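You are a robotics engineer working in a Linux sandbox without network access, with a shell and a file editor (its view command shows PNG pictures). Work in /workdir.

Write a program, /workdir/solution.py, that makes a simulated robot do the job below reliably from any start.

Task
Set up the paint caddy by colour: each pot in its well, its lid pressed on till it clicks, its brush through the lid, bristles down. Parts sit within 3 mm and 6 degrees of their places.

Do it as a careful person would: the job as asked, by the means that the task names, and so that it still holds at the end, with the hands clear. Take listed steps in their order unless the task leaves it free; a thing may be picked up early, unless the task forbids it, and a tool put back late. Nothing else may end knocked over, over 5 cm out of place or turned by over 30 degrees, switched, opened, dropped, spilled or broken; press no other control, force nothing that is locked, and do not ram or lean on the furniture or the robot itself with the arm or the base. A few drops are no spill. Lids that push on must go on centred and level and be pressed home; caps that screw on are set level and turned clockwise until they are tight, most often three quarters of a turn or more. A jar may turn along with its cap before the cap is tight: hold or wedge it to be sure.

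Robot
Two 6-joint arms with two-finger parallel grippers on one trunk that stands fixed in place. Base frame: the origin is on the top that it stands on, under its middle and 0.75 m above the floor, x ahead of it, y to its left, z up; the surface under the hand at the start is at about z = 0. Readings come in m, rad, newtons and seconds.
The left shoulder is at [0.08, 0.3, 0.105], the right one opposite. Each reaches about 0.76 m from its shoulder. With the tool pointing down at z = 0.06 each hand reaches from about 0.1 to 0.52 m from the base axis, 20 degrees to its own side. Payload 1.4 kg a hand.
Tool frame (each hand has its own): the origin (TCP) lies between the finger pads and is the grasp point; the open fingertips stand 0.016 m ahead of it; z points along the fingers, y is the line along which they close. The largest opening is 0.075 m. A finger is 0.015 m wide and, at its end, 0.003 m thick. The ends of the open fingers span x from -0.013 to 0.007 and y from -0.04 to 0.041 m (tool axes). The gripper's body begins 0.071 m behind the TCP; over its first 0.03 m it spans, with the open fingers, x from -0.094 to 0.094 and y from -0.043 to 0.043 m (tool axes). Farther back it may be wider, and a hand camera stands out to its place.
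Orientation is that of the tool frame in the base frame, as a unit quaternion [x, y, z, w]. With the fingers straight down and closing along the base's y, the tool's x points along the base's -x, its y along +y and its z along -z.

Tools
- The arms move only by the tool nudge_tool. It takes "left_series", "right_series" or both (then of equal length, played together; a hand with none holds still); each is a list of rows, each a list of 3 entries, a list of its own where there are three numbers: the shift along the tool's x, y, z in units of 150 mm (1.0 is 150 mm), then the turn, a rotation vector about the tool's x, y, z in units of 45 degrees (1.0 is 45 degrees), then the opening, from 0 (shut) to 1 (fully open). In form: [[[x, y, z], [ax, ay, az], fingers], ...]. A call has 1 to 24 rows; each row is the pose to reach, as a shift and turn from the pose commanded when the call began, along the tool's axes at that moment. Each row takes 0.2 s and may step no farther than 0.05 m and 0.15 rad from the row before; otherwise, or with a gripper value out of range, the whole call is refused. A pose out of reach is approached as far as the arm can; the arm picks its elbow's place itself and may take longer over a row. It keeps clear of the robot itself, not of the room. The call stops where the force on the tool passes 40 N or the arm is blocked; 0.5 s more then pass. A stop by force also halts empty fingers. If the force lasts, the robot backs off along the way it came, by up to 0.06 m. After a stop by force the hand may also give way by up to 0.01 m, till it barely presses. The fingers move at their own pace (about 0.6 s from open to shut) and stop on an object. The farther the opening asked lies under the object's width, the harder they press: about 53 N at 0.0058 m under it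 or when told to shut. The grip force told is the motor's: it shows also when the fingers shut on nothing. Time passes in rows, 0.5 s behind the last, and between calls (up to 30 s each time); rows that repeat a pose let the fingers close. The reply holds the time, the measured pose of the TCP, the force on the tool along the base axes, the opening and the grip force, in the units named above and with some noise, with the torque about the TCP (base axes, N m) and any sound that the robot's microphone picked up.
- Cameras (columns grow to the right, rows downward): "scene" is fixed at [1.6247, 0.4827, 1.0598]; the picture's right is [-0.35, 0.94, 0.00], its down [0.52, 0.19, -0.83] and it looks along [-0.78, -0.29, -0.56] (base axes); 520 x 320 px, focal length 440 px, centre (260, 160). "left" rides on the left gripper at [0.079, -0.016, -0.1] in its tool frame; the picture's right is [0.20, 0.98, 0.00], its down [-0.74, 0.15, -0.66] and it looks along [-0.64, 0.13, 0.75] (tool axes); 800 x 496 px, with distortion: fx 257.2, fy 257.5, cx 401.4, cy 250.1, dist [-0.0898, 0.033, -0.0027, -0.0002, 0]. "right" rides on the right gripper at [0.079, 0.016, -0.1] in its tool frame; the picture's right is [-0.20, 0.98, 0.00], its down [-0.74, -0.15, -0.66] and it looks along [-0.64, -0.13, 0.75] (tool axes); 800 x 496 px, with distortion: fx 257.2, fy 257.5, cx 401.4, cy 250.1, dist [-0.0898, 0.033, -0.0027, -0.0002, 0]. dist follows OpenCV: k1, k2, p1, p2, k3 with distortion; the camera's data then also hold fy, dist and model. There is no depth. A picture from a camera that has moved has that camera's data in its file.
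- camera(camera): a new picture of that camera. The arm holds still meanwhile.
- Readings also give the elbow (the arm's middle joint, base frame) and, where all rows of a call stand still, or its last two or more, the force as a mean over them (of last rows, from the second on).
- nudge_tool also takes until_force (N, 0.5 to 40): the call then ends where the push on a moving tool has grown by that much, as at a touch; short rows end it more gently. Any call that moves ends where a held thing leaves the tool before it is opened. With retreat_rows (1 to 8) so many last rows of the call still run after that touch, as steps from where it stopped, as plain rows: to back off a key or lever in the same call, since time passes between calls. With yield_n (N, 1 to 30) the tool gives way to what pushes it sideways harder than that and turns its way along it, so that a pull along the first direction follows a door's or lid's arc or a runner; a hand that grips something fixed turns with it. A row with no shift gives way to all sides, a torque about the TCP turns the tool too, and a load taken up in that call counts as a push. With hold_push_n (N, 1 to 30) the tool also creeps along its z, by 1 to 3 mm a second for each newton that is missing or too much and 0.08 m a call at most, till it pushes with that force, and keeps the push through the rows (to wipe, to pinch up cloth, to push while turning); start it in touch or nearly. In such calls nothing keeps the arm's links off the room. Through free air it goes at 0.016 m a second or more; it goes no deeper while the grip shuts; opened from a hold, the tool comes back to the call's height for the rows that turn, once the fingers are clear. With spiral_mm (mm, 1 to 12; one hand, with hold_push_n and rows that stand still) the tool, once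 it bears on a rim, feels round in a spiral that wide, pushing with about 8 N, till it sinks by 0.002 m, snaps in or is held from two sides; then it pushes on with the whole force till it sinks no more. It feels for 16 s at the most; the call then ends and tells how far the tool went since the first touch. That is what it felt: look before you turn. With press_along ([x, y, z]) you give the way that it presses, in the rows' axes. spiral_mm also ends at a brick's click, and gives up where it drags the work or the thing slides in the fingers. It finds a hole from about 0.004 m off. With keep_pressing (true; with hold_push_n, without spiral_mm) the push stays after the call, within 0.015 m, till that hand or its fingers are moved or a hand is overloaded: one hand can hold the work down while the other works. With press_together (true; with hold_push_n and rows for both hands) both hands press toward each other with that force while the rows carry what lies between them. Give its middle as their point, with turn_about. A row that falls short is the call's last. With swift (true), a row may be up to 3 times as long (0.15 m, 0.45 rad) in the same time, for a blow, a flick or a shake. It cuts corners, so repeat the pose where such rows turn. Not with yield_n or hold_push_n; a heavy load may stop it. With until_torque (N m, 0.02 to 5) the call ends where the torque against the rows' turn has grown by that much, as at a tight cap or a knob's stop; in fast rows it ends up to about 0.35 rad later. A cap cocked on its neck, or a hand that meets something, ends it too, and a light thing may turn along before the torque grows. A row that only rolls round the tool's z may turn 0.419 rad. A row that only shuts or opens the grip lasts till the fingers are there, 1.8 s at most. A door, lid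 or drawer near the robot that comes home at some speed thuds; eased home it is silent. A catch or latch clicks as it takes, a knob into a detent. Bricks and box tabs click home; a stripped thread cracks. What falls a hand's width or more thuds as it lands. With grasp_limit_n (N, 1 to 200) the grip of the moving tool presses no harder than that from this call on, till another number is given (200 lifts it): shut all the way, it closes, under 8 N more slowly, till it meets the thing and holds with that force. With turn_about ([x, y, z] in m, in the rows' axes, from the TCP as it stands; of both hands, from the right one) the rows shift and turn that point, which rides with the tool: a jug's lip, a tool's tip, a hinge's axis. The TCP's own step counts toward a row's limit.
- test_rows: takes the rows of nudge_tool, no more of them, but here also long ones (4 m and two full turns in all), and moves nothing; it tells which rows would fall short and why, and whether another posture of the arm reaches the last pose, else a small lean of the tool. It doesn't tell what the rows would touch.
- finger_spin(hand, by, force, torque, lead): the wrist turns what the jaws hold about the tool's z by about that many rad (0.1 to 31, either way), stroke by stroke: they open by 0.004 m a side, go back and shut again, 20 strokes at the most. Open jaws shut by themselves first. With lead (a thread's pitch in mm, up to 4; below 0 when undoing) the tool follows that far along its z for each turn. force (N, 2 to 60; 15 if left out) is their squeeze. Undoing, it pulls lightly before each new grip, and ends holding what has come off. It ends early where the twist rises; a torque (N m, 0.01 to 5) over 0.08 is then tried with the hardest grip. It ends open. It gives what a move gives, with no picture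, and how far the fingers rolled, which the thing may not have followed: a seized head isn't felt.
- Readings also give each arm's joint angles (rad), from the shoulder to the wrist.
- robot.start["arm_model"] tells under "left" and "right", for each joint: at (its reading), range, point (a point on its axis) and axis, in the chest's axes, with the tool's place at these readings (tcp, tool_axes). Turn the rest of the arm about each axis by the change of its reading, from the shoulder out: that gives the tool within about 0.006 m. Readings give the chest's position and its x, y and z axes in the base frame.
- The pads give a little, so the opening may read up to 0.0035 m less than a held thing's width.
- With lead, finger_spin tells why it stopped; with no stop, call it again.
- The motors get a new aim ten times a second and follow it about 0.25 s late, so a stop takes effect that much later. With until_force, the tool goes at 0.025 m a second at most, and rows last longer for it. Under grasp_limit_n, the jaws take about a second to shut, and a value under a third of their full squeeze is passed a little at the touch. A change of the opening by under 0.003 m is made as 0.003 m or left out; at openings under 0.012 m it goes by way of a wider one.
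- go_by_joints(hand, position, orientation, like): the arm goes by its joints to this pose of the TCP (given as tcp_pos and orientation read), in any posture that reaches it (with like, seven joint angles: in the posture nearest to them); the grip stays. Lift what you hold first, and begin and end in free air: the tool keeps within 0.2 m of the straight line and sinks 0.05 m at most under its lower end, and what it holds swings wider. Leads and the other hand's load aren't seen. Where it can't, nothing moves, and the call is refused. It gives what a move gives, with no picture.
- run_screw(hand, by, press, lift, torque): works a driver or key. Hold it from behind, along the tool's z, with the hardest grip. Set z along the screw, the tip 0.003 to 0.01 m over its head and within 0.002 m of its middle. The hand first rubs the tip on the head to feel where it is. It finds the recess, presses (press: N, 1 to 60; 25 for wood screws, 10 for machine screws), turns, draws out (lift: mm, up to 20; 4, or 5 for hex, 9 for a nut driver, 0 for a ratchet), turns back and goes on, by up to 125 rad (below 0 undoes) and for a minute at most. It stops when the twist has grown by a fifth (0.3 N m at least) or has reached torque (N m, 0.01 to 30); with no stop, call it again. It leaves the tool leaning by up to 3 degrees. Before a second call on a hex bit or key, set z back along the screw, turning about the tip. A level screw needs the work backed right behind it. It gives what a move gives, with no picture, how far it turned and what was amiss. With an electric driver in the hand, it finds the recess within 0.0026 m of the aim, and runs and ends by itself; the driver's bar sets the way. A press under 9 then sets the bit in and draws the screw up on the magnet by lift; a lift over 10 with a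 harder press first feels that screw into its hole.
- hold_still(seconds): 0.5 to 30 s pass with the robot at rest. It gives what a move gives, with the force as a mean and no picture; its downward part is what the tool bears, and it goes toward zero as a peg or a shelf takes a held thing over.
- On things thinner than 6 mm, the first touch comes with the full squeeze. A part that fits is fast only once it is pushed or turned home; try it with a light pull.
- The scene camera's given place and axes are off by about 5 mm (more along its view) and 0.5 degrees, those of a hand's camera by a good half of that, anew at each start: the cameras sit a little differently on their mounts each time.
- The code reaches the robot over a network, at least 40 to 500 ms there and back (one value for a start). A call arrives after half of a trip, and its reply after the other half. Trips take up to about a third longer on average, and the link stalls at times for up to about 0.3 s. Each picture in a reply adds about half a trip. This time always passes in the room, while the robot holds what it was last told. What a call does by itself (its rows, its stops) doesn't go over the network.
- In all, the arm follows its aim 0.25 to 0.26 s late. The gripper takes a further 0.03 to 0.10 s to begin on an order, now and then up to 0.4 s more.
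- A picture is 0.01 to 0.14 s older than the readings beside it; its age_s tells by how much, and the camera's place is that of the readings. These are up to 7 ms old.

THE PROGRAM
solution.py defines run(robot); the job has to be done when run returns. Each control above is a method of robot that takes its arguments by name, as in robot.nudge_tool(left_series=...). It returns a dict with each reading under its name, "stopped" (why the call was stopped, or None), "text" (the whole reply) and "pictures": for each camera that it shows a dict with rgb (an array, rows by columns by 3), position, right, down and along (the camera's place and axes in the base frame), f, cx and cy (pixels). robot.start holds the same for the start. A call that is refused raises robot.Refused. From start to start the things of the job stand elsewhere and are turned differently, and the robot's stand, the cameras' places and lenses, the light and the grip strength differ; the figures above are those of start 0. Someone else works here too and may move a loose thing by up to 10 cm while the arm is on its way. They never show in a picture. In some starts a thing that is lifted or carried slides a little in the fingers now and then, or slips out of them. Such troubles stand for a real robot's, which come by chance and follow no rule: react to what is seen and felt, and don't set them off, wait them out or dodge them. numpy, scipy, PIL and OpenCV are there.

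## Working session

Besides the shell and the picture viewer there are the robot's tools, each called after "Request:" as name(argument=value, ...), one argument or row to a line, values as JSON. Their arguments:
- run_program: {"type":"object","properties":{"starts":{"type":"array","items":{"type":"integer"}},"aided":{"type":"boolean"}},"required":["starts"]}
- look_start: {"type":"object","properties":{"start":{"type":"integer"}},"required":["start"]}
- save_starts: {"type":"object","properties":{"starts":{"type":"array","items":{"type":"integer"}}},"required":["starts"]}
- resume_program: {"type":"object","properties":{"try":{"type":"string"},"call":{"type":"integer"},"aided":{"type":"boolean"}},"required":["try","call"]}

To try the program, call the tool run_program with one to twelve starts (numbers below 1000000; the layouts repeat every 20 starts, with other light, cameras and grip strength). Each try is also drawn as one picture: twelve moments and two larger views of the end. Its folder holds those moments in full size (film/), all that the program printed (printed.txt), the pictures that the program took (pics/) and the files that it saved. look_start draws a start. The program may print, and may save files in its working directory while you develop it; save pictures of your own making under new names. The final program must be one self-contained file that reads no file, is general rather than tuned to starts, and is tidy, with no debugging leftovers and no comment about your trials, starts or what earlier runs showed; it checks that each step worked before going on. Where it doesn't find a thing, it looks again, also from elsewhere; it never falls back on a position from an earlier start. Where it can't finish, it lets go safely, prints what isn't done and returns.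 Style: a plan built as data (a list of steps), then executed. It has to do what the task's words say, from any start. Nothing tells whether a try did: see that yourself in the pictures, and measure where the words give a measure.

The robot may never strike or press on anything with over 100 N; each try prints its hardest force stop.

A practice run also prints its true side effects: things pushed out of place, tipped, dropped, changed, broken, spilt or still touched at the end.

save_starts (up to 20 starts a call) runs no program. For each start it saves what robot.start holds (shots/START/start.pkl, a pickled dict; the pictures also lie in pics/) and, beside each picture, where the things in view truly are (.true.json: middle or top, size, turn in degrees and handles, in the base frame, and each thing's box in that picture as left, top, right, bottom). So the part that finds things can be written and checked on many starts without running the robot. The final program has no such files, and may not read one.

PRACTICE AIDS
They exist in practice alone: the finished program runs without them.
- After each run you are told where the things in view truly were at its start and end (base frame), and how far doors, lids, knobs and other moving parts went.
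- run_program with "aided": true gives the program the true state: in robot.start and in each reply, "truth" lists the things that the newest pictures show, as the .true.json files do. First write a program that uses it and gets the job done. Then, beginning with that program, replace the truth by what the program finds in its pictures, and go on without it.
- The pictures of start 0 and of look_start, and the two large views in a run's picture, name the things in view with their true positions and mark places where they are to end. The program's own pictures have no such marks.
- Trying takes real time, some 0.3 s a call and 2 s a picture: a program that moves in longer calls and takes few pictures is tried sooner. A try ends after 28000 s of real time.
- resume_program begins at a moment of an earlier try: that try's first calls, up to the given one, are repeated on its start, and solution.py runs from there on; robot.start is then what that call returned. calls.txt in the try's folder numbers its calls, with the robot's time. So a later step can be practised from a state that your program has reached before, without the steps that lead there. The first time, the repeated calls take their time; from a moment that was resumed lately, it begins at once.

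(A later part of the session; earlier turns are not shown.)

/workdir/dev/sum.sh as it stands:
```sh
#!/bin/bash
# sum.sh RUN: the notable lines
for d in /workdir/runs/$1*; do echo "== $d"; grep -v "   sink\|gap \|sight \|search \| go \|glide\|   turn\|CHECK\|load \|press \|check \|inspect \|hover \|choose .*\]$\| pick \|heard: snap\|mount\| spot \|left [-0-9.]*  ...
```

Request:
run_program(
  starts=[18,5,9,13],
  aided=true,
)

```text
start 18: the program ran to its end; ended at 816 s after 587 calls; force stops 0; side effects: none; picture: runs/012_start18/film.png
truly, at the start (base frame, m): non-spill pot middle [0.242, -0.188, 0.037], turned -62.0 degrees; stubby brush middle [0.4, 0.2, 0.084], turned -180.0 degrees; non-spill pot middle [0.371, -0.06, 0.037], turned 30.0 degrees; stubby brush middle [0.4, 0.05, 0.084], turned 180.0 degrees; non-spill pot middle [0.125, -0.157, 0.033], turned -134.0 degrees; stubby brush middle [0.4, 0.15, 0.084], turned 180.0 degrees; non-spill pot middle [0.277, -0.08, 0.037], turned -180.0 degrees; stubby brush middle [0.4, 0.25, 0.084], turned 180.0 degrees; non-spill pot middle [0.189, -0.08, 0.037], turned -180.0 degrees; stubby brush middle [0.4, 0.0, 0.084], turned -180.0 degrees; non-spill pot middle [0.316, -0.174, 0.037], turned 179.0 degrees; stubby brush middle [0.4, 0.1, 0.084], turned -180.0 degrees; funnel lid middle [0.277, 0.33, 0.017], turned -180.0 degrees; funnel lid middle [0.189, 0.415, 0.017], turned -180.0 degrees; funnel lid middle [0.347, 0.353, 0.017], turned 89.0 degrees; funnel lid middle [0.189, 0.33, 0.017], turned -180.0 degrees
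truly, at the end (base frame, m): non-spill pot middle [0.217, 0.036, 0.045], turned -29.0 degrees; stubby brush middle [0.216, 0.036, 0.096], turned 150.0 degrees; non-spill pot middle [0.217, 0.124, 0.045], turned 54.0 degrees; stubby brush middle [0.218, 0.124, 0.096], turned 164.0 degrees; non-spill pot middle [0.217, 0.213, 0.045], turned 137.0 degrees; stubby brush middle [0.217, 0.213, 0.096], turned 165.0 degrees; non-spill pot middle [0.304, 0.036, 0.045], turned 179.0 degrees; stubby brush middle [0.305, 0.035, 0.096], turned -180.0 degrees; non-spill pot middle [0.305, 0.125, 0.045], turned -151.0 degrees; stubby brush middle [0.306, 0.125, 0.096], turned -142.0 degrees; non-spill pot middle [0.304, 0.213, 0.045], turned -174.0 degrees; stubby brush middle [0.303, 0.213, 0.096], turned -127.0 degrees; funnel lid middle [0.217, 0.036, 0.069], turned 104.0 degrees; funnel lid middle [0.217, 0.124, 0.069], turned 66.0 degrees; funnel lid middle [0.217, 0.213, 0.069], turned 58.0 degrees; funnel lid middle [0.304, 0.036, 0.069], turned 82.0 degrees
rush <73 s0.92 c0.68> swell -0.18 slip [ 0.6 -7.8 -0.3  0.3  0.2  2. ]
[568 p74 790s] sight left <151 s0.99 c0.40> off [-3.2  2.6 -4.4 -0.4 -0.3 -0.2]
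[568 p74 790s] hover yellow brush [ 7.8 -0.1 98. ] ax[-0.8  0.1] TRUE mid [223. 213. 195.] tilt 0 mine-true [-14.    1.1  -1.1]
[569 p74 792s]    glide [-0.9  4.1 80.6] [ 8.7  6.9 12.8] [-0.7  0.4  0.6]
[570 p74 793s]    turn [ 0.1 -1.  73.6] [-1.3 -0.7 -6.1] [1.3 0.  1.1]
[571 p74 794s]    sink 65.7 [-0.5  0.4 66.8] [ 1.1  5.4 -1.9] [ 0.  -0.6  1.8]
[572 p74 795s]    sink 61.9 [-0.7  0.6 62.3] [ 1.2  5.9 -1.4] [-0.4 -1.2  1.7]
[573 p74 796s]    sink 59.4 [ 0.4 -0.1 59. ] [ 0.6  3.5 -1.7] [ 0.  -0.8  1.7]
[574 p74 796s]    sink 51.0 [-0.5 -0.3 51.6] [ 1.7  5.  -3.8] [ 0.8 -0.6  1.3]
[575 p74 797s]    sink 43.6 [ 0.3 -0.2 43.6] [0.4 3.9 0.6] [ 0.5 -0.7  1.2]
[576 p74 798s]    sink 35.6 [ 0.6 -0.5 35.6] [0.4 3.9 0.6] [-0.3 -0.6  1.4]
[577 p74 799s]    sink 27.6 [ 0.3  0.2 26.9] [1.9 3.4 2.9] [-0.1 -1.4  1.6]
[578 p74 800s]    sink 18.9 [-0.8 -0.3 19.1] [ 1.3  4.9 -1.9] [ 1.2 -0.4  1.5]
[579 p74 801s]    sink 11.1 [ 0.2 -0.4 12.2] [-0.   3.9  2.5] [-1.4 -1.   1.1]
[580 p74 802s]    sink 4.2 [-0.6  0.9  3.1] [1.4 3.5 4.8] [-0.1  0.2  1.8]
[581 p74 803s]    sink 0.0 [0.3 0.4 0.4] [1.8 3.5 2.9] [ 0.6 -0.2  0.6]
[581 p74 803s] left 0.4 yellow brush 
[581 p74 803s] gap 9.5
[584 p75 805s] sight left <163 s1.00 c0.42> off [-2.5  1.9  2.3  1.   0.7 -0.2]
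[584 p75 805s] check yellow brush [ 0.1  0.9 -0.1] ax[ 0.1 -0.3] <56 s0.95 c0.77>
[584 p75 805s] placed yellow brush True home True TRUE mid [217. 213.  96.] tilt 0 mine-true [-14.7   1.7  -0.1]
CHECKPOINT 584
[584 p75 805s] go left 2 [[202.0, 215.0, 222.0], [171.0, 163.0, 206.0]]
[586 p76 808s] sight left <179 s0.99 c0.47> off [-2.9  4.2 -1.   0.9 -0.2  0.4]
[586 p76 808s] inspect red lid <37 s1.00 c0.53>
[586 p76 808s] inspect red brush <66 s1.00 c0.87>
[586 p76 808s] inspect orange lid <31 s0.91 c0.49>
[586 p76 808s] inspect orange brush <63 s0.98 c0.83>
[586 p76 808s] inspect yellow lid <38 s0.90 c0.60>
[586 p76 808s] inspect yellow brush <64 s0.98 c0.84>
[586 p76 808s] inspect green lid <46 s1.00 c0.66>
[586 p76 808s] inspect green brush <62 s0.89 c0.92>
[586 p76 808s] inspect blue lid <22 s0.96 c0.33>
[586 p76 808s] inspect blue brush <55 s1.00 c0.71>
[586 p76 808s] inspect purple lid <25 s0.89 c0.40>
[586 p76 808s] inspect purple brush <44 s1.00 c0.57>
[586 p76 808s] go left 2 [[172.0, 162.0, 207.0], [306.0, 414.0, 210.0]]
The caddy is set up.
real 1514 cpu 102

start 5: the program ran to its end; ended at 814 s after 637 calls; force stops 0; side effects: none; picture: runs/012_start5/film.png
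truly, at the start (base frame, m): non-spill pot middle [0.301, 0.126, 0.037], turned -22.0 degrees; stubby brush middle [0.249, -0.251, 0.084], turned -14.0 degrees; non-spill pot middle [0.186, -0.021, 0.037], turned 37.0 degrees; stubby brush middle [0.249, -0.101, 0.084], turned 0.0 degrees; non-spill pot middle [0.46, 0.115, 0.037], turned 0.0 degrees; stubby brush middle [0.249, -0.201, 0.084], turned 0.0 degrees; non-spill pot middle [0.343, 0.003, 0.037], turned 80.0 degrees; stubby brush middle [0.249, -0.3, 0.084], turned -2.0 degrees; non-spill pot middle [0.46, 0.03, 0.037], turned 0.0 degrees; stubby brush middle [0.249, -0.051, 0.084], turned 0.0 degrees; non-spill pot middle [0.216, 0.163, 0.037], turned -148.0 degrees; stubby brush middle [0.249, -0.15, 0.084], turned 0.0 degrees; funnel lid middle [0.385, -0.367, 0.017], turned 177.0 degrees; funnel lid middle [0.495, -0.504, 0.017], turned -27.0 degrees; funnel lid middle [0.239, -0.515, 0.017], turned 80.0 degrees; funnel lid middle [0.46, -0.38, 0.017], turned 0.0 degrees
truly, at the end (base frame, m): non-spill pot middle [0.435, -0.087, 0.045], turned -57.0 degrees; stubby brush middle [0.436, -0.086, 0.096], turned 17.0 degrees; non-spill pot middle [0.435, -0.175, 0.045], turned -52.0 degrees; stubby brush middle [0.436, -0.174, 0.096], turned -61.0 degrees; non-spill pot middle [0.434, -0.265, 0.045], turned -56.0 degrees; stubby brush middle [0.434, -0.265, 0.096], turned -2.0 degrees; non-spill pot middle [0.347, -0.086, 0.045], turned 65.0 degrees; stubby brush middle [0.348, -0.086, 0.096], turned 47.0 degrees; non-spill pot middle [0.347, -0.176, 0.045], turned -28.0 degrees; stubby brush middle [0.348, -0.176, 0.096], turned -28.0 degrees; non-spill pot middle [0.347, -0.263, 0.045],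 turned -179.0 degrees; stubby brush middle [0.348, -0.263, 0.096], turned -30.0 degrees; funnel lid middle [0.435, -0.087, 0.069], turned -118.0 degrees; funnel lid middle [0.435, -0.175, 0.069], turned 19.0 degrees; funnel lid middle [0.434, -0.265, 0.069], turned 151.0 degrees; funnel lid middle [0.347, -0.086, 0.069], turned 67.0 degrees
 left 49.0 green brush BLOCKED
[617 p78 791s] gap 9.6
[618 p78 792s] go right 2 [[343.0, -89.0, 248.0], [345.0, -87.0, 247.0]]
[619 p78 793s] gap 9.6
[620 p79 793s] load green brush <70 s0.95 c0.64> swell 0.07 slip [-0.9  1.   0.5 -0.  -0.   0.1]
[620 p79 793s] sight right <74 s0.99 c0.20> off [ 3.7  1.2 -1.4  0.6 -0.5 -0.3]
[620 p79 793s] hover green brush [-0.3  0.4 97.5] ax[-0.2 -0.2] TRUE mid [346. -85. 193.] tilt 1 mine-true [2.6 0.1 0.4]
[621 p79 795s]    glide [-3.5 -1.4 75.1] [-12.9  20.5   2.4] [2.9 1.3 2.9]
[622 p79 796s]    turn [-0.3 -0.3 69.8] [ 1.2 -0.3 -0.4] [1.4 1.8 0.9]
[623 p79 796s]    sink 63.6 [-0.1 -0.1 63.9] [ 0.6  1.5 -0.2] [1.5 1.2 1.3]
[624 p79 797s]    sink 55.9 [ 0.2  0.2 56.5] [ 0.6  1.6 -0.2] [0.6 1.3 1.1]
[625 p79 798s]    sink 48.5 [ 0.4 -0.2 48.8] [ 0.6  1.5 -0.2] [1.5 1.4 1. ]
[626 p79 799s]    sink 40.8 [-0.6 -0.1 39.8] [0.1 1.4 1.6] [2.4 1.2 1.3]
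[627 p79 800s]    sink 31.8 [-0.6 -0.2 32.2] [-0.   3.4 -0. ] [0.8 1.2 1.4]
[628 p79 801s]    sink 24.2 [-0.4 -0.1 24.1] [ 3.5  0.5 -1.7] [1.8 2.2 1.3]
[629 p79 802s]    sink 16.1 [ 0.6  0.1 16.1] [ 1.7 -0.1 -2.2] [1.8 0.2 2.3]
[630 p79 802s]    sink 8.1 [ 0.1 -0.2  9. ] [ 4.9 -3.7 -1.4] [ 0.2  0.6 -0.4]
[631 p79 803s]    sink 1.0 [ 0.  -0.3  1. ] [ 4.1 -1.3 -1.8] [1.8 1.5 1. ]
[631 p79 803s] left 1.0 green brush 
[631 p79 803s] gap 9.6
[634 p80 806s] sight right <83 s1.00 c0.22> off [ 2.3  2.5 -2.2  0.2 -0.3 -0.2]
[634 p80 806s] check green brush [-0.6 -0.4 -0. ] ax[1.  0.3] <63 s1.00 c0.82>
[634 p80 806s] placed green brush True home True TRUE mid [348. -86.  96.] tilt 0 mine-true [ 0.9  0.3 -0. ]
CHECKPOINT 634
[634 p80 806s] go right 2 [[346.0, -89.0, 220.0], [332.0, -198.0, 212.0]]
[636 p81 809s] sight right <193 s1.00 c0.50> off [ 2.1  3.1 -3.5  0.4 -0.7  0.4]
[636 p81 809s] inspect red lid <38 s0.95 c0.57>
[636 p81 809s] inspect red brush <43 s1.00 c0.56>
[636 p81 809s] inspect orange lid <24 s1.00 c0.34>
[636 p81 809s] inspect orange brush <59 s0.88 c0.87>
[636 p81 809s] inspect yellow lid <24 s1.00 c0.34>
[636 p81 809s] inspect yellow brush <68 s0.99 c0.90>
[636 p81 809s] inspect green lid <34 s0.92 c0.53>
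[636 p81 809s] inspect green brush <64 s1.00 c0.84>
[636 p81 809s] inspect blue lid <34 s0.97 c0.50>
[636 p81 809s] inspect blue brush <49 s1.00 c0.64>
[636 p81 809s] inspect purple lid <32 s0.97 c0.47>
[636 p81 809s] inspect purple brush <61 s1.00 c0.79>
[636 p81 809s] go right 2 [[332.0, -198.0, 212.0], [304.0, -415.0, 210.0]]
The caddy is set up.
real 1520 cpu 100

start 9: the program ran to its end; ended at 812 s after 589 calls; force stops 0; side effects: none; picture: runs/012_start9/film.png
truly, at the start (base frame, m): non-spill pot middle [0.378, 0.262, 0.037], turned -95.0 degrees; stubby brush middle [0.25, -0.15, 0.084], turned 0.0 degrees; non-spill pot middle [0.212, 0.129, 0.037], turned 117.0 degrees; stubby brush middle [0.25, 0.0, 0.084], turned 0.0 degrees; non-spill pot middle [0.463, 0.312, 0.037], turned -58.0 degrees; stubby brush middle [0.25, -0.1, 0.084], turned 0.0 degrees; non-spill pot middle [0.357, 0.104, 0.037], turned 104.0 degrees; stubby brush middle [0.25, -0.2, 0.084], turned 0.0 degrees; non-spill pot middle [0.451, 0.108, 0.037], turned -150.0 degrees; stubby brush middle [0.25, 0.05, 0.084], turned 0.0 degrees; non-spill pot middle [0.236, 0.225, 0.037], turned -143.0 degrees; stubby brush middle [0.25, -0.05, 0.084], turned 0.0 degrees; funnel lid middle [0.373, -0.28, 0.017], turned 0.0 degrees; funnel lid middle [0.461, -0.365, 0.017], turned 0.0 degrees; funnel lid middle [0.185, -0.367, 0.017], turned 111.0 degrees; funnel lid middle [0.461, -0.28, 0.017], turned 0.0 degrees
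truly, at the end (base frame, m): non-spill pot middle [0.434, 0.013, 0.045], turned -130.0 degrees; stubby brush middle [0.434, 0.013, 0.096], turned 30.0 degrees; non-spill pot middle [0.435, -0.074, 0.045], turned 72.0 degrees; stubby brush middle [0.435, -0.072, 0.096], turned -50.0 degrees; non-spill pot middle [0.435, -0.163, 0.045], turned -104.0 degrees; stubby brush middle [0.434, -0.164, 0.096], turned -67.0 degrees; non-spill pot middle [0.347, 0.015, 0.045], turned 114.0 degrees; stubby brush middle [0.348, 0.015, 0.096], turned 26.0 degrees; non-spill pot middle [0.347, -0.074, 0.045], turned -172.0 degrees; stubby brush middle [0.347, -0.074, 0.096], turned -23.0 degrees; non-spill pot middle [0.346, -0.162, 0.045], turned 134.0 degrees; stubby brush middle [0.347, -0.163, 0.096], turned -23.0 degrees; funnel lid middle [0.434, 0.013, 0.069], turned 38.0 degrees; funnel lid middle [0.435, -0.074, 0.069], turned 52.0 degrees; funnel lid middle [0.435, -0.163, 0.069], turned -161.0 degrees; funnel lid middle [0.347, 0.015, 0.069], turned 62.0 degrees
2.0, 242.0], [347.0, 15.0, 243.0]]
[570 p70 788s] gap 9.4
[571 p71 788s] load green brush <69 s0.91 c0.66> swell 0.08 slip [  1.4 -21.   -1.2   0.1  -0.3   4.6]
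[571 p71 788s] sight right <46 s1.00 c0.12> off [ 1.6  1.4 -1.   0.3 -0.2 -0.1]
[571 p71 788s] hover green brush [ 3.7  2.8 93.4] ax[-1.3 -1.3] TRUE mid [349.  17. 189.] tilt 2 mine-true [2.6 0.7 0.4]
[572 p71 790s]    glide [-0.9 -1.9 83.3] [ 2.9 -3.5  1.2] [ 0.6 -0.1  2.2]
[573 p71 790s]    sink 71.0 [-1.3 -1.7 64.7] [-8.1  5.3  1.1] [3.5 2.6 3. ]
[574 p71 791s]    sink 60.8 [-0.7 -0.3 62.6] [-5.6  4.4  1.4] [0.9 0.9 0.7]
[575 p71 792s]    sink 59.6 [ 0.9  1.  58.1] [ 3.5 -3.2 -0.6] [2.1 2.4 1.4]
[576 p71 793s]    sink 57.5 [ 0.9  0.6 57.9] [ 2.1 -1.7  1.4] [0.7 0.  0.1]
[577 p71 794s]    sink 49.9 [-1.2 -2.6 47.1] [-7.5  5.5 -0.6] [-1.5 -0.2 -1.2]
[578 p71 795s]    sink 39.1 [-2.1 -1.8 37.4] [-11.6   8.4   0.3] [2.  2.  1.3]
[579 p71 796s]    sink 29.4 [-0.5 -0.1 29.1] [-4.2  2.9 -0.5] [1.2 2.1 1.3]
[580 p71 797s]    sink 21.1 [-0.8  0.3 21.5] [-4.5  2.1  2. ] [2.6 2.1 1.3]
[581 p71 798s]    sink 13.5 [ 0.  -0.6 12.7] [-6.8  3.8 -0.9] [1.9 2.  1.4]
[582 p71 798s]    sink 4.7 [-0.6 -0.   4.1] [-5.   4.6 -0.3] [1.7 1.9 0.7]
[583 p71 799s]    sink 0.0 [-0.6 -0.2  0.5] [-5.   4.6 -0.3] [1.1 1.6 1. ]
[583 p71 799s] left 0.5 green brush 
[583 p71 799s] gap 9.4
[586 p72 802s] sight right <62 s1.00 c0.16> off [ 2.4  1.1 -1.9 -0.2  0.1  0. ]
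[586 p72 802s] check green brush [-1.1 -0.  -0. ] ax[1.2 0.5] <63 s1.00 c0.82>
[586 p72 802s] placed green brush True home True TRUE mid [348.  15.  96.] tilt 0 mine-true [ 1.4  1.  -0. ]
CHECKPOINT 586
[586 p72 802s] go right 2 [[345.0, 13.0, 219.0], [294.0, -128.0, 212.0]]
[588 p73 805s] sight right <194 s0.99 c0.51> off [ 0.7  1.7 -5.3  0.9 -1.4  0.4]
[588 p73 805s] inspect red lid <25 s1.00 c0.36>
[588 p73 805s] inspect red brush <19 s1.00 c0.25>
[588 p73 805s] inspect orange lid <39 s1.00 c0.56>
[588 p73 805s] inspect orange brush <70 s0.99 c0.92>
[588 p73 805s] inspect yellow lid <21 s0.58 c0.51>
[588 p73 805s] inspect yellow brush <62 s0.98 c0.83>
[588 p73 805s] inspect green lid <39 s0.97 c0.57>
[588 p73 805s] inspect green brush <69 s1.00 c0.90>
[588 p73 805s] inspect blue lid <35 s0.92 c0.54>
[588 p73 805s] inspect blue brush <54 s1.00 c0.70>
[588 p73 805s] inspect purple lid <35 s0.92 c0.54>
[588 p73 805s] inspect purple brush <52 s0.80 c0.84>
[588 p73 805s] go right 2 [[296.0, -124.0, 212.0], [304.0, -415.0, 210.0]]
The caddy is set up.
real 1551 cpu 100

start 13: the program ran to its end; ended at 800 s after 604 calls; force stops 0; side effects: none; picture: runs/012_start13/film.png
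truly, at the start (base frame, m): non-spill pot middle [0.32, 0.174, 0.037], turned 31.0 degrees; non-spill pot middle [0.23, 0.057, 0.037], turned 170.0 degrees; stubby brush middle [0.248, -0.051, 0.084], turned 3.0 degrees; non-spill pot middle [0.446, 0.255, 0.037], turned 161.0 degrees; stubby brush middle [0.248, -0.151, 0.084], turned 2.0 degrees; non-spill pot middle [0.372, 0.079, 0.037], turned 0.0 degrees; stubby brush middle [0.247, -0.25, 0.084], turned -10.0 degrees; non-spill pot middle [0.487, 0.098, 0.037], turned -179.0 degrees; stubby brush middle [0.249, -0.001, 0.084], turned 2.0 degrees; non-spill pot middle [0.192, 0.164, 0.037], turned 142.0 degrees; stubby brush middle [0.248, -0.101, 0.084], turned 2.0 degrees; funnel lid middle [0.372, -0.33, 0.017], turned 0.0 degrees; funnel lid middle [0.489, -0.443, 0.017], turned -12.0 degrees; funnel lid middle [0.211, -0.484, 0.017], turned 95.0 degrees; funnel lid middle [0.46, -0.33, 0.017], turned 0.0 degrees; funnel lid middle [0.284, -0.33, 0.017], turned 0.0 degrees
truly, at the end (base frame, m): non-spill pot middle [0.434, -0.036, 0.045], turned 0.0 degrees; stubby brush middle [0.434, -0.036, 0.096], turned 34.0 degrees; non-spill pot middle [0.433, -0.125, 0.045], turned 110.0 degrees; stubby brush middle [0.433, -0.124, 0.096], turned -50.0 degrees; non-spill pot middle [0.432, -0.213, 0.045], turned 138.0 degrees; stubby brush middle [0.433, -0.212, 0.096], turned -60.0 degrees; non-spill pot middle [0.345, -0.036, 0.045], turned -23.0 degrees; stubby brush middle [0.345, -0.035, 0.096], turned 20.0 degrees; non-spill pot middle [0.346, -0.125, 0.045], turned 135.0 degrees; stubby brush middle [0.347, -0.126, 0.096], turned -28.0 degrees; non-spill pot middle [0.345, -0.214, 0.045], turned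 112.0 degrees; stubby brush middle [0.345, -0.215, 0.096], turned -28.0 degrees; funnel lid middle [0.433, -0.125, 0.069], turned 34.0 degrees; funnel lid middle [0.432, -0.213, 0.069], turned 163.0 degrees; funnel lid middle [0.345, -0.036, 0.069], turned 68.0 degrees; funnel lid middle [0.346, -0.125, 0.069], turned 69.0 degrees
-3.1 -0.1 -0.5  0.6]
[584 p77 777s] sight right <78 s1.00 c0.20> off [ 3.5  3.2  2.8 -0.1  1.3 -0.4]
[584 p77 777s] hover green brush [-1.  -9.5 95.9] ax[0.  1.1] TRUE mid [344. -44. 193.] tilt 1 mine-true [-0.  -0.4 -1.3]
[585 p77 778s]    glide [ 0.4 -4.2 75.5] [-22.9  11.1 -11.8] [1.  1.7 1.2]
[586 p77 779s]    turn [ 0.1  1.8 70.3] [10.2 -1.1 -0.6] [3.2 1.7 2.8]
[587 p77 780s]    turn [-0.7  0.  66.4] [ 1.2 -0.7 -0.2] [ 0.3 -0.7  1.5]
[588 p77 781s]    sink 61.7 [-1.5 -0.8 59.4] [-4.2  6.   1.3] [2.  1.  0.5]
[589 p77 782s]    sink 57.9 [ 0.2  0.6 58.3] [-0.1  0.9  1.8] [1.6 2.1 1.8]
[590 p77 782s]    sink 57.5 [ 0.1 -0.2 57.7] [-1.4  2.5  3.8] [2.1 1.2 2. ]
[591 p77 783s]    sink 49.7 [ 0.5  0.4 49.2] [-1.4  2.6  3.8] [2.4 2.1 1.1]
[592 p77 784s]    sink 41.2 [ 0.5 -0.4 41.4] [-1.9  2.4  5.6] [1.3 1.2 1.4]
[593 p77 785s]    sink 33.4 [ 0.   0.  34.1] [-3.1 -0.8  7.4] [2.  2.5 2.8]
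[594 p77 786s]    sink 26.1 [-0.2 -0.2 25.4] [-4.1  1.4  7. ] [1.5 1.4 0.8]
[595 p77 786s]    sink 17.4 [-0.6 -0.8 17.5] [-3.6  1.6  5.2] [0.5 2.4 1. ]
[596 p77 787s]    sink 9.5 [ 0.5  0.3 10.8] [-2.7 -0.6  5.6] [0.8 1.9 0.9]
[597 p77 788s]    sink 2.8 [ 0.  -0.3  1.6] [-3.6  1.6  5.2] [1.1 2.1 1.1]
[598 p77 789s]    sink 0.0 [-0.2 -0.  -0.2] [-3.6  1.6  5.2] [2.1 1.5 0.9]
[598 p77 789s] left -0.2 green brush 
[598 p77 789s] gap 9.4
[601 p78 791s] sight right <78 s1.00 c0.20> off [ 2.5  2.6  1.   0.2  0.2 -0.4]
[601 p78 791s] check green brush [-1.   0.9 -0. ] ax[0.2 0.4] <62 s1.00 c0.79>
[601 p78 791s] placed green brush True home True TRUE mid [345. -35.  96.] tilt 0 mine-true [-0.5 -2.  -0. ]
CHECKPOINT 601
[601 p78 791s] go right 2 [[341.0, -39.0, 223.0], [334.0, -201.0, 212.0]]
[603 p79 794s] sight right <211 s0.98 c0.56> off [-2.8  1.1 -4.5  0.6 -1.9  0.1]
[603 p79 794s] inspect red lid <37 s1.00 c0.53>
[603 p79 794s] inspect red brush <68 s1.00 c0.89>
[603 p79 794s] inspect orange lid <30 s0.94 c0.46>
[603 p79 794s] inspect orange brush <8 s1.00 c0.11>
[603 p79 794s] inspect yellow lid <35 s0.97 c0.51>
[603 p79 794s] inspect yellow brush <13 s1.00 c0.17>
[603 p79 794s] inspect green lid <36 s0.92 c0.56>
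[603 p79 794s] inspect green brush <65 s1.00 c0.86>
[603 p79 794s] inspect blue lid <36 s0.95 c0.54>
[603 p79 794s] inspect blue brush <61 s1.00 c0.79>
[603 p79 794s] inspect purple lid <31 s0.91 c0.49>
[603 p79 794s] inspect purple brush <57 s1.00 c0.74>
[603 p79 794s] go right 2 [[338.0, -195.0, 213.0], [304.0, -415.0, 211.0]]
The caddy is set up.
real 1501 cpu 112
```

```bash
cd /workdir && ls && ls runs | tail -20 && wc -l src/*.py && bash dev/sum.sh 012 | head -150
```

```text
dev
m_scene0.png
m_scene1.png
mont.py
pics
runs
shots
solution.py
src
start0
v.png
v2.png
z7.png
002_start7
003_start7
004_start7
005_start7
006_start2
006_start4
006_start7
007_start7
008_start7
009_start0
009_start3
010_start1
010_start11
010_start18
010_start6
011_start0
012_start13
012_start18
012_start5
012_start9
  276 src/a_base.py
  190 src/b_vision.py
  222 src/c2_table.py
  298 src/c_arm.py
  431 src/d_job.py
 1417 total
== /workdir/runs/012_start13
[33 p13 75s] caddy [ 389.4 -126.3   37. ] ax[0. 0.] ['purple', 'blue', 'green', 'yellow', 'orange', 'red'] [array([  0.4,   9.4,  -1.6,  10.4,  15.7, 
[33 p13 75s] find yellow lid
[36 p14 96s] find yellow lid
[40 p15 107s] find yellow lid
[67 p19 155s] placed yellow pot True home False TRUE mid [299.  61.  37.] tilt 0 mine-true [ 0.4 -1.2  0.1]
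[542 p72 734s] placed blue brush True home False TRUE mid [ 344. -123.   96.] tilt 3 mine-true [-0.3 -1.9 -0.1]
The caddy is set up.
real 1501 cpu 112
[44 p16 118s] choose yellow pot [448.9 252.3   6.7] ax[0. 0.] left cost 12.8 tilt 10.0 yaw -7.0 relay [300.  60.   9.]
== /workdir/runs/012_start18
[32 p12 79s] caddy [246.4 126.3  37. ] ax[0. 0.] ['red', 'orange', 'yellow', 'green', 'blue', 'purple'] [array([  9. ,  -0.1,  18.5,  46.4,  32.5,  -8
[32 p12 79s] find yellow pot
[34 p13 93s] find orange lid
[65 p18 144s] MOVED yellow pot [ 107.3 -162.1   33.5] -> [ 118.1 -153.4   11.9] ax[-15.2  -1.5]
yellow pot: things have moved
[168 p30 281s] TROUBLE None
yellow pot: the fingers met something
[171 p31 287s] TROUBLE None
[347 p50 540s] MOVED green brush [385.8 252.1  83.8] -> [394.  249.8   9. ] ax[0.  0.1]
[381 p55 580s] MOVED green brush [394.  249.9  84. ] -> [385.8 254.5   8.1] ax[0.1 0.1]
[439 p61 646s] MOVED purple brush [382.6  96.4  83.6] -> [386.5 105.2   8.1] ax[0.1 0. ]
[526 p69 744s] placed orange brush True home False TRUE mid [215. 125.  96.] tilt 3 mine-true [-14.2   1.7  -0.1]
The caddy is set up.
real 1514 cpu 102
== /workdir/runs/012_start5
[31 p12 72s] caddy [ 392.  -173.8   37. ] ax[0. 0.] ['red', 'orange', 'yellow', 'green', 'blue', 'purple'] [array([ 24.5,   4.8,  -4.1,  -7.5,  74.9, 
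[424 p58 595s] placed orange brush True home False TRUE mid [ 432. -175.   96.] tilt 3 mine-true [ 2.2  1.5 -0.1]
[452 p61 622s] placed orange brush True home False TRUE mid [ 432. -174.   96.] tilt 3 mine-true [ 1.8  1.2 -0.2]
[509 p67 679s] placed red brush True home False TRUE mid [432. -88.  96.] tilt 5 mine-true [ 1.7  1.4 -0.2]
[617 p78 791s] left 49.0 green brush BLOCKED
The caddy is set up.
real 1520 cpu 100
== /workdir/runs/012_start9
[33 p12 76s] caddy [393.  -72.5  37. ] ax[0. 0.] ['purple', 'blue', 'green', 'yellow', 'orange', 'red'] [array([ 8.8, -2.4, -4.7, -0.1, 35.6, 46.2, 17
[350 p47 539s] left 11.9 green lid BLOCKED
[528 p66 745s] left 52.3 green brush BLOCKED
[550 p68 765s] placed green brush True home False TRUE mid [345.  11.  96.] tilt 4 mine-true [ 2.9  2.4 -0.2]
[568 p70 786s] left 55.8 green brush BLOCKED
The caddy is set up.
real 1551 cpu 100
```

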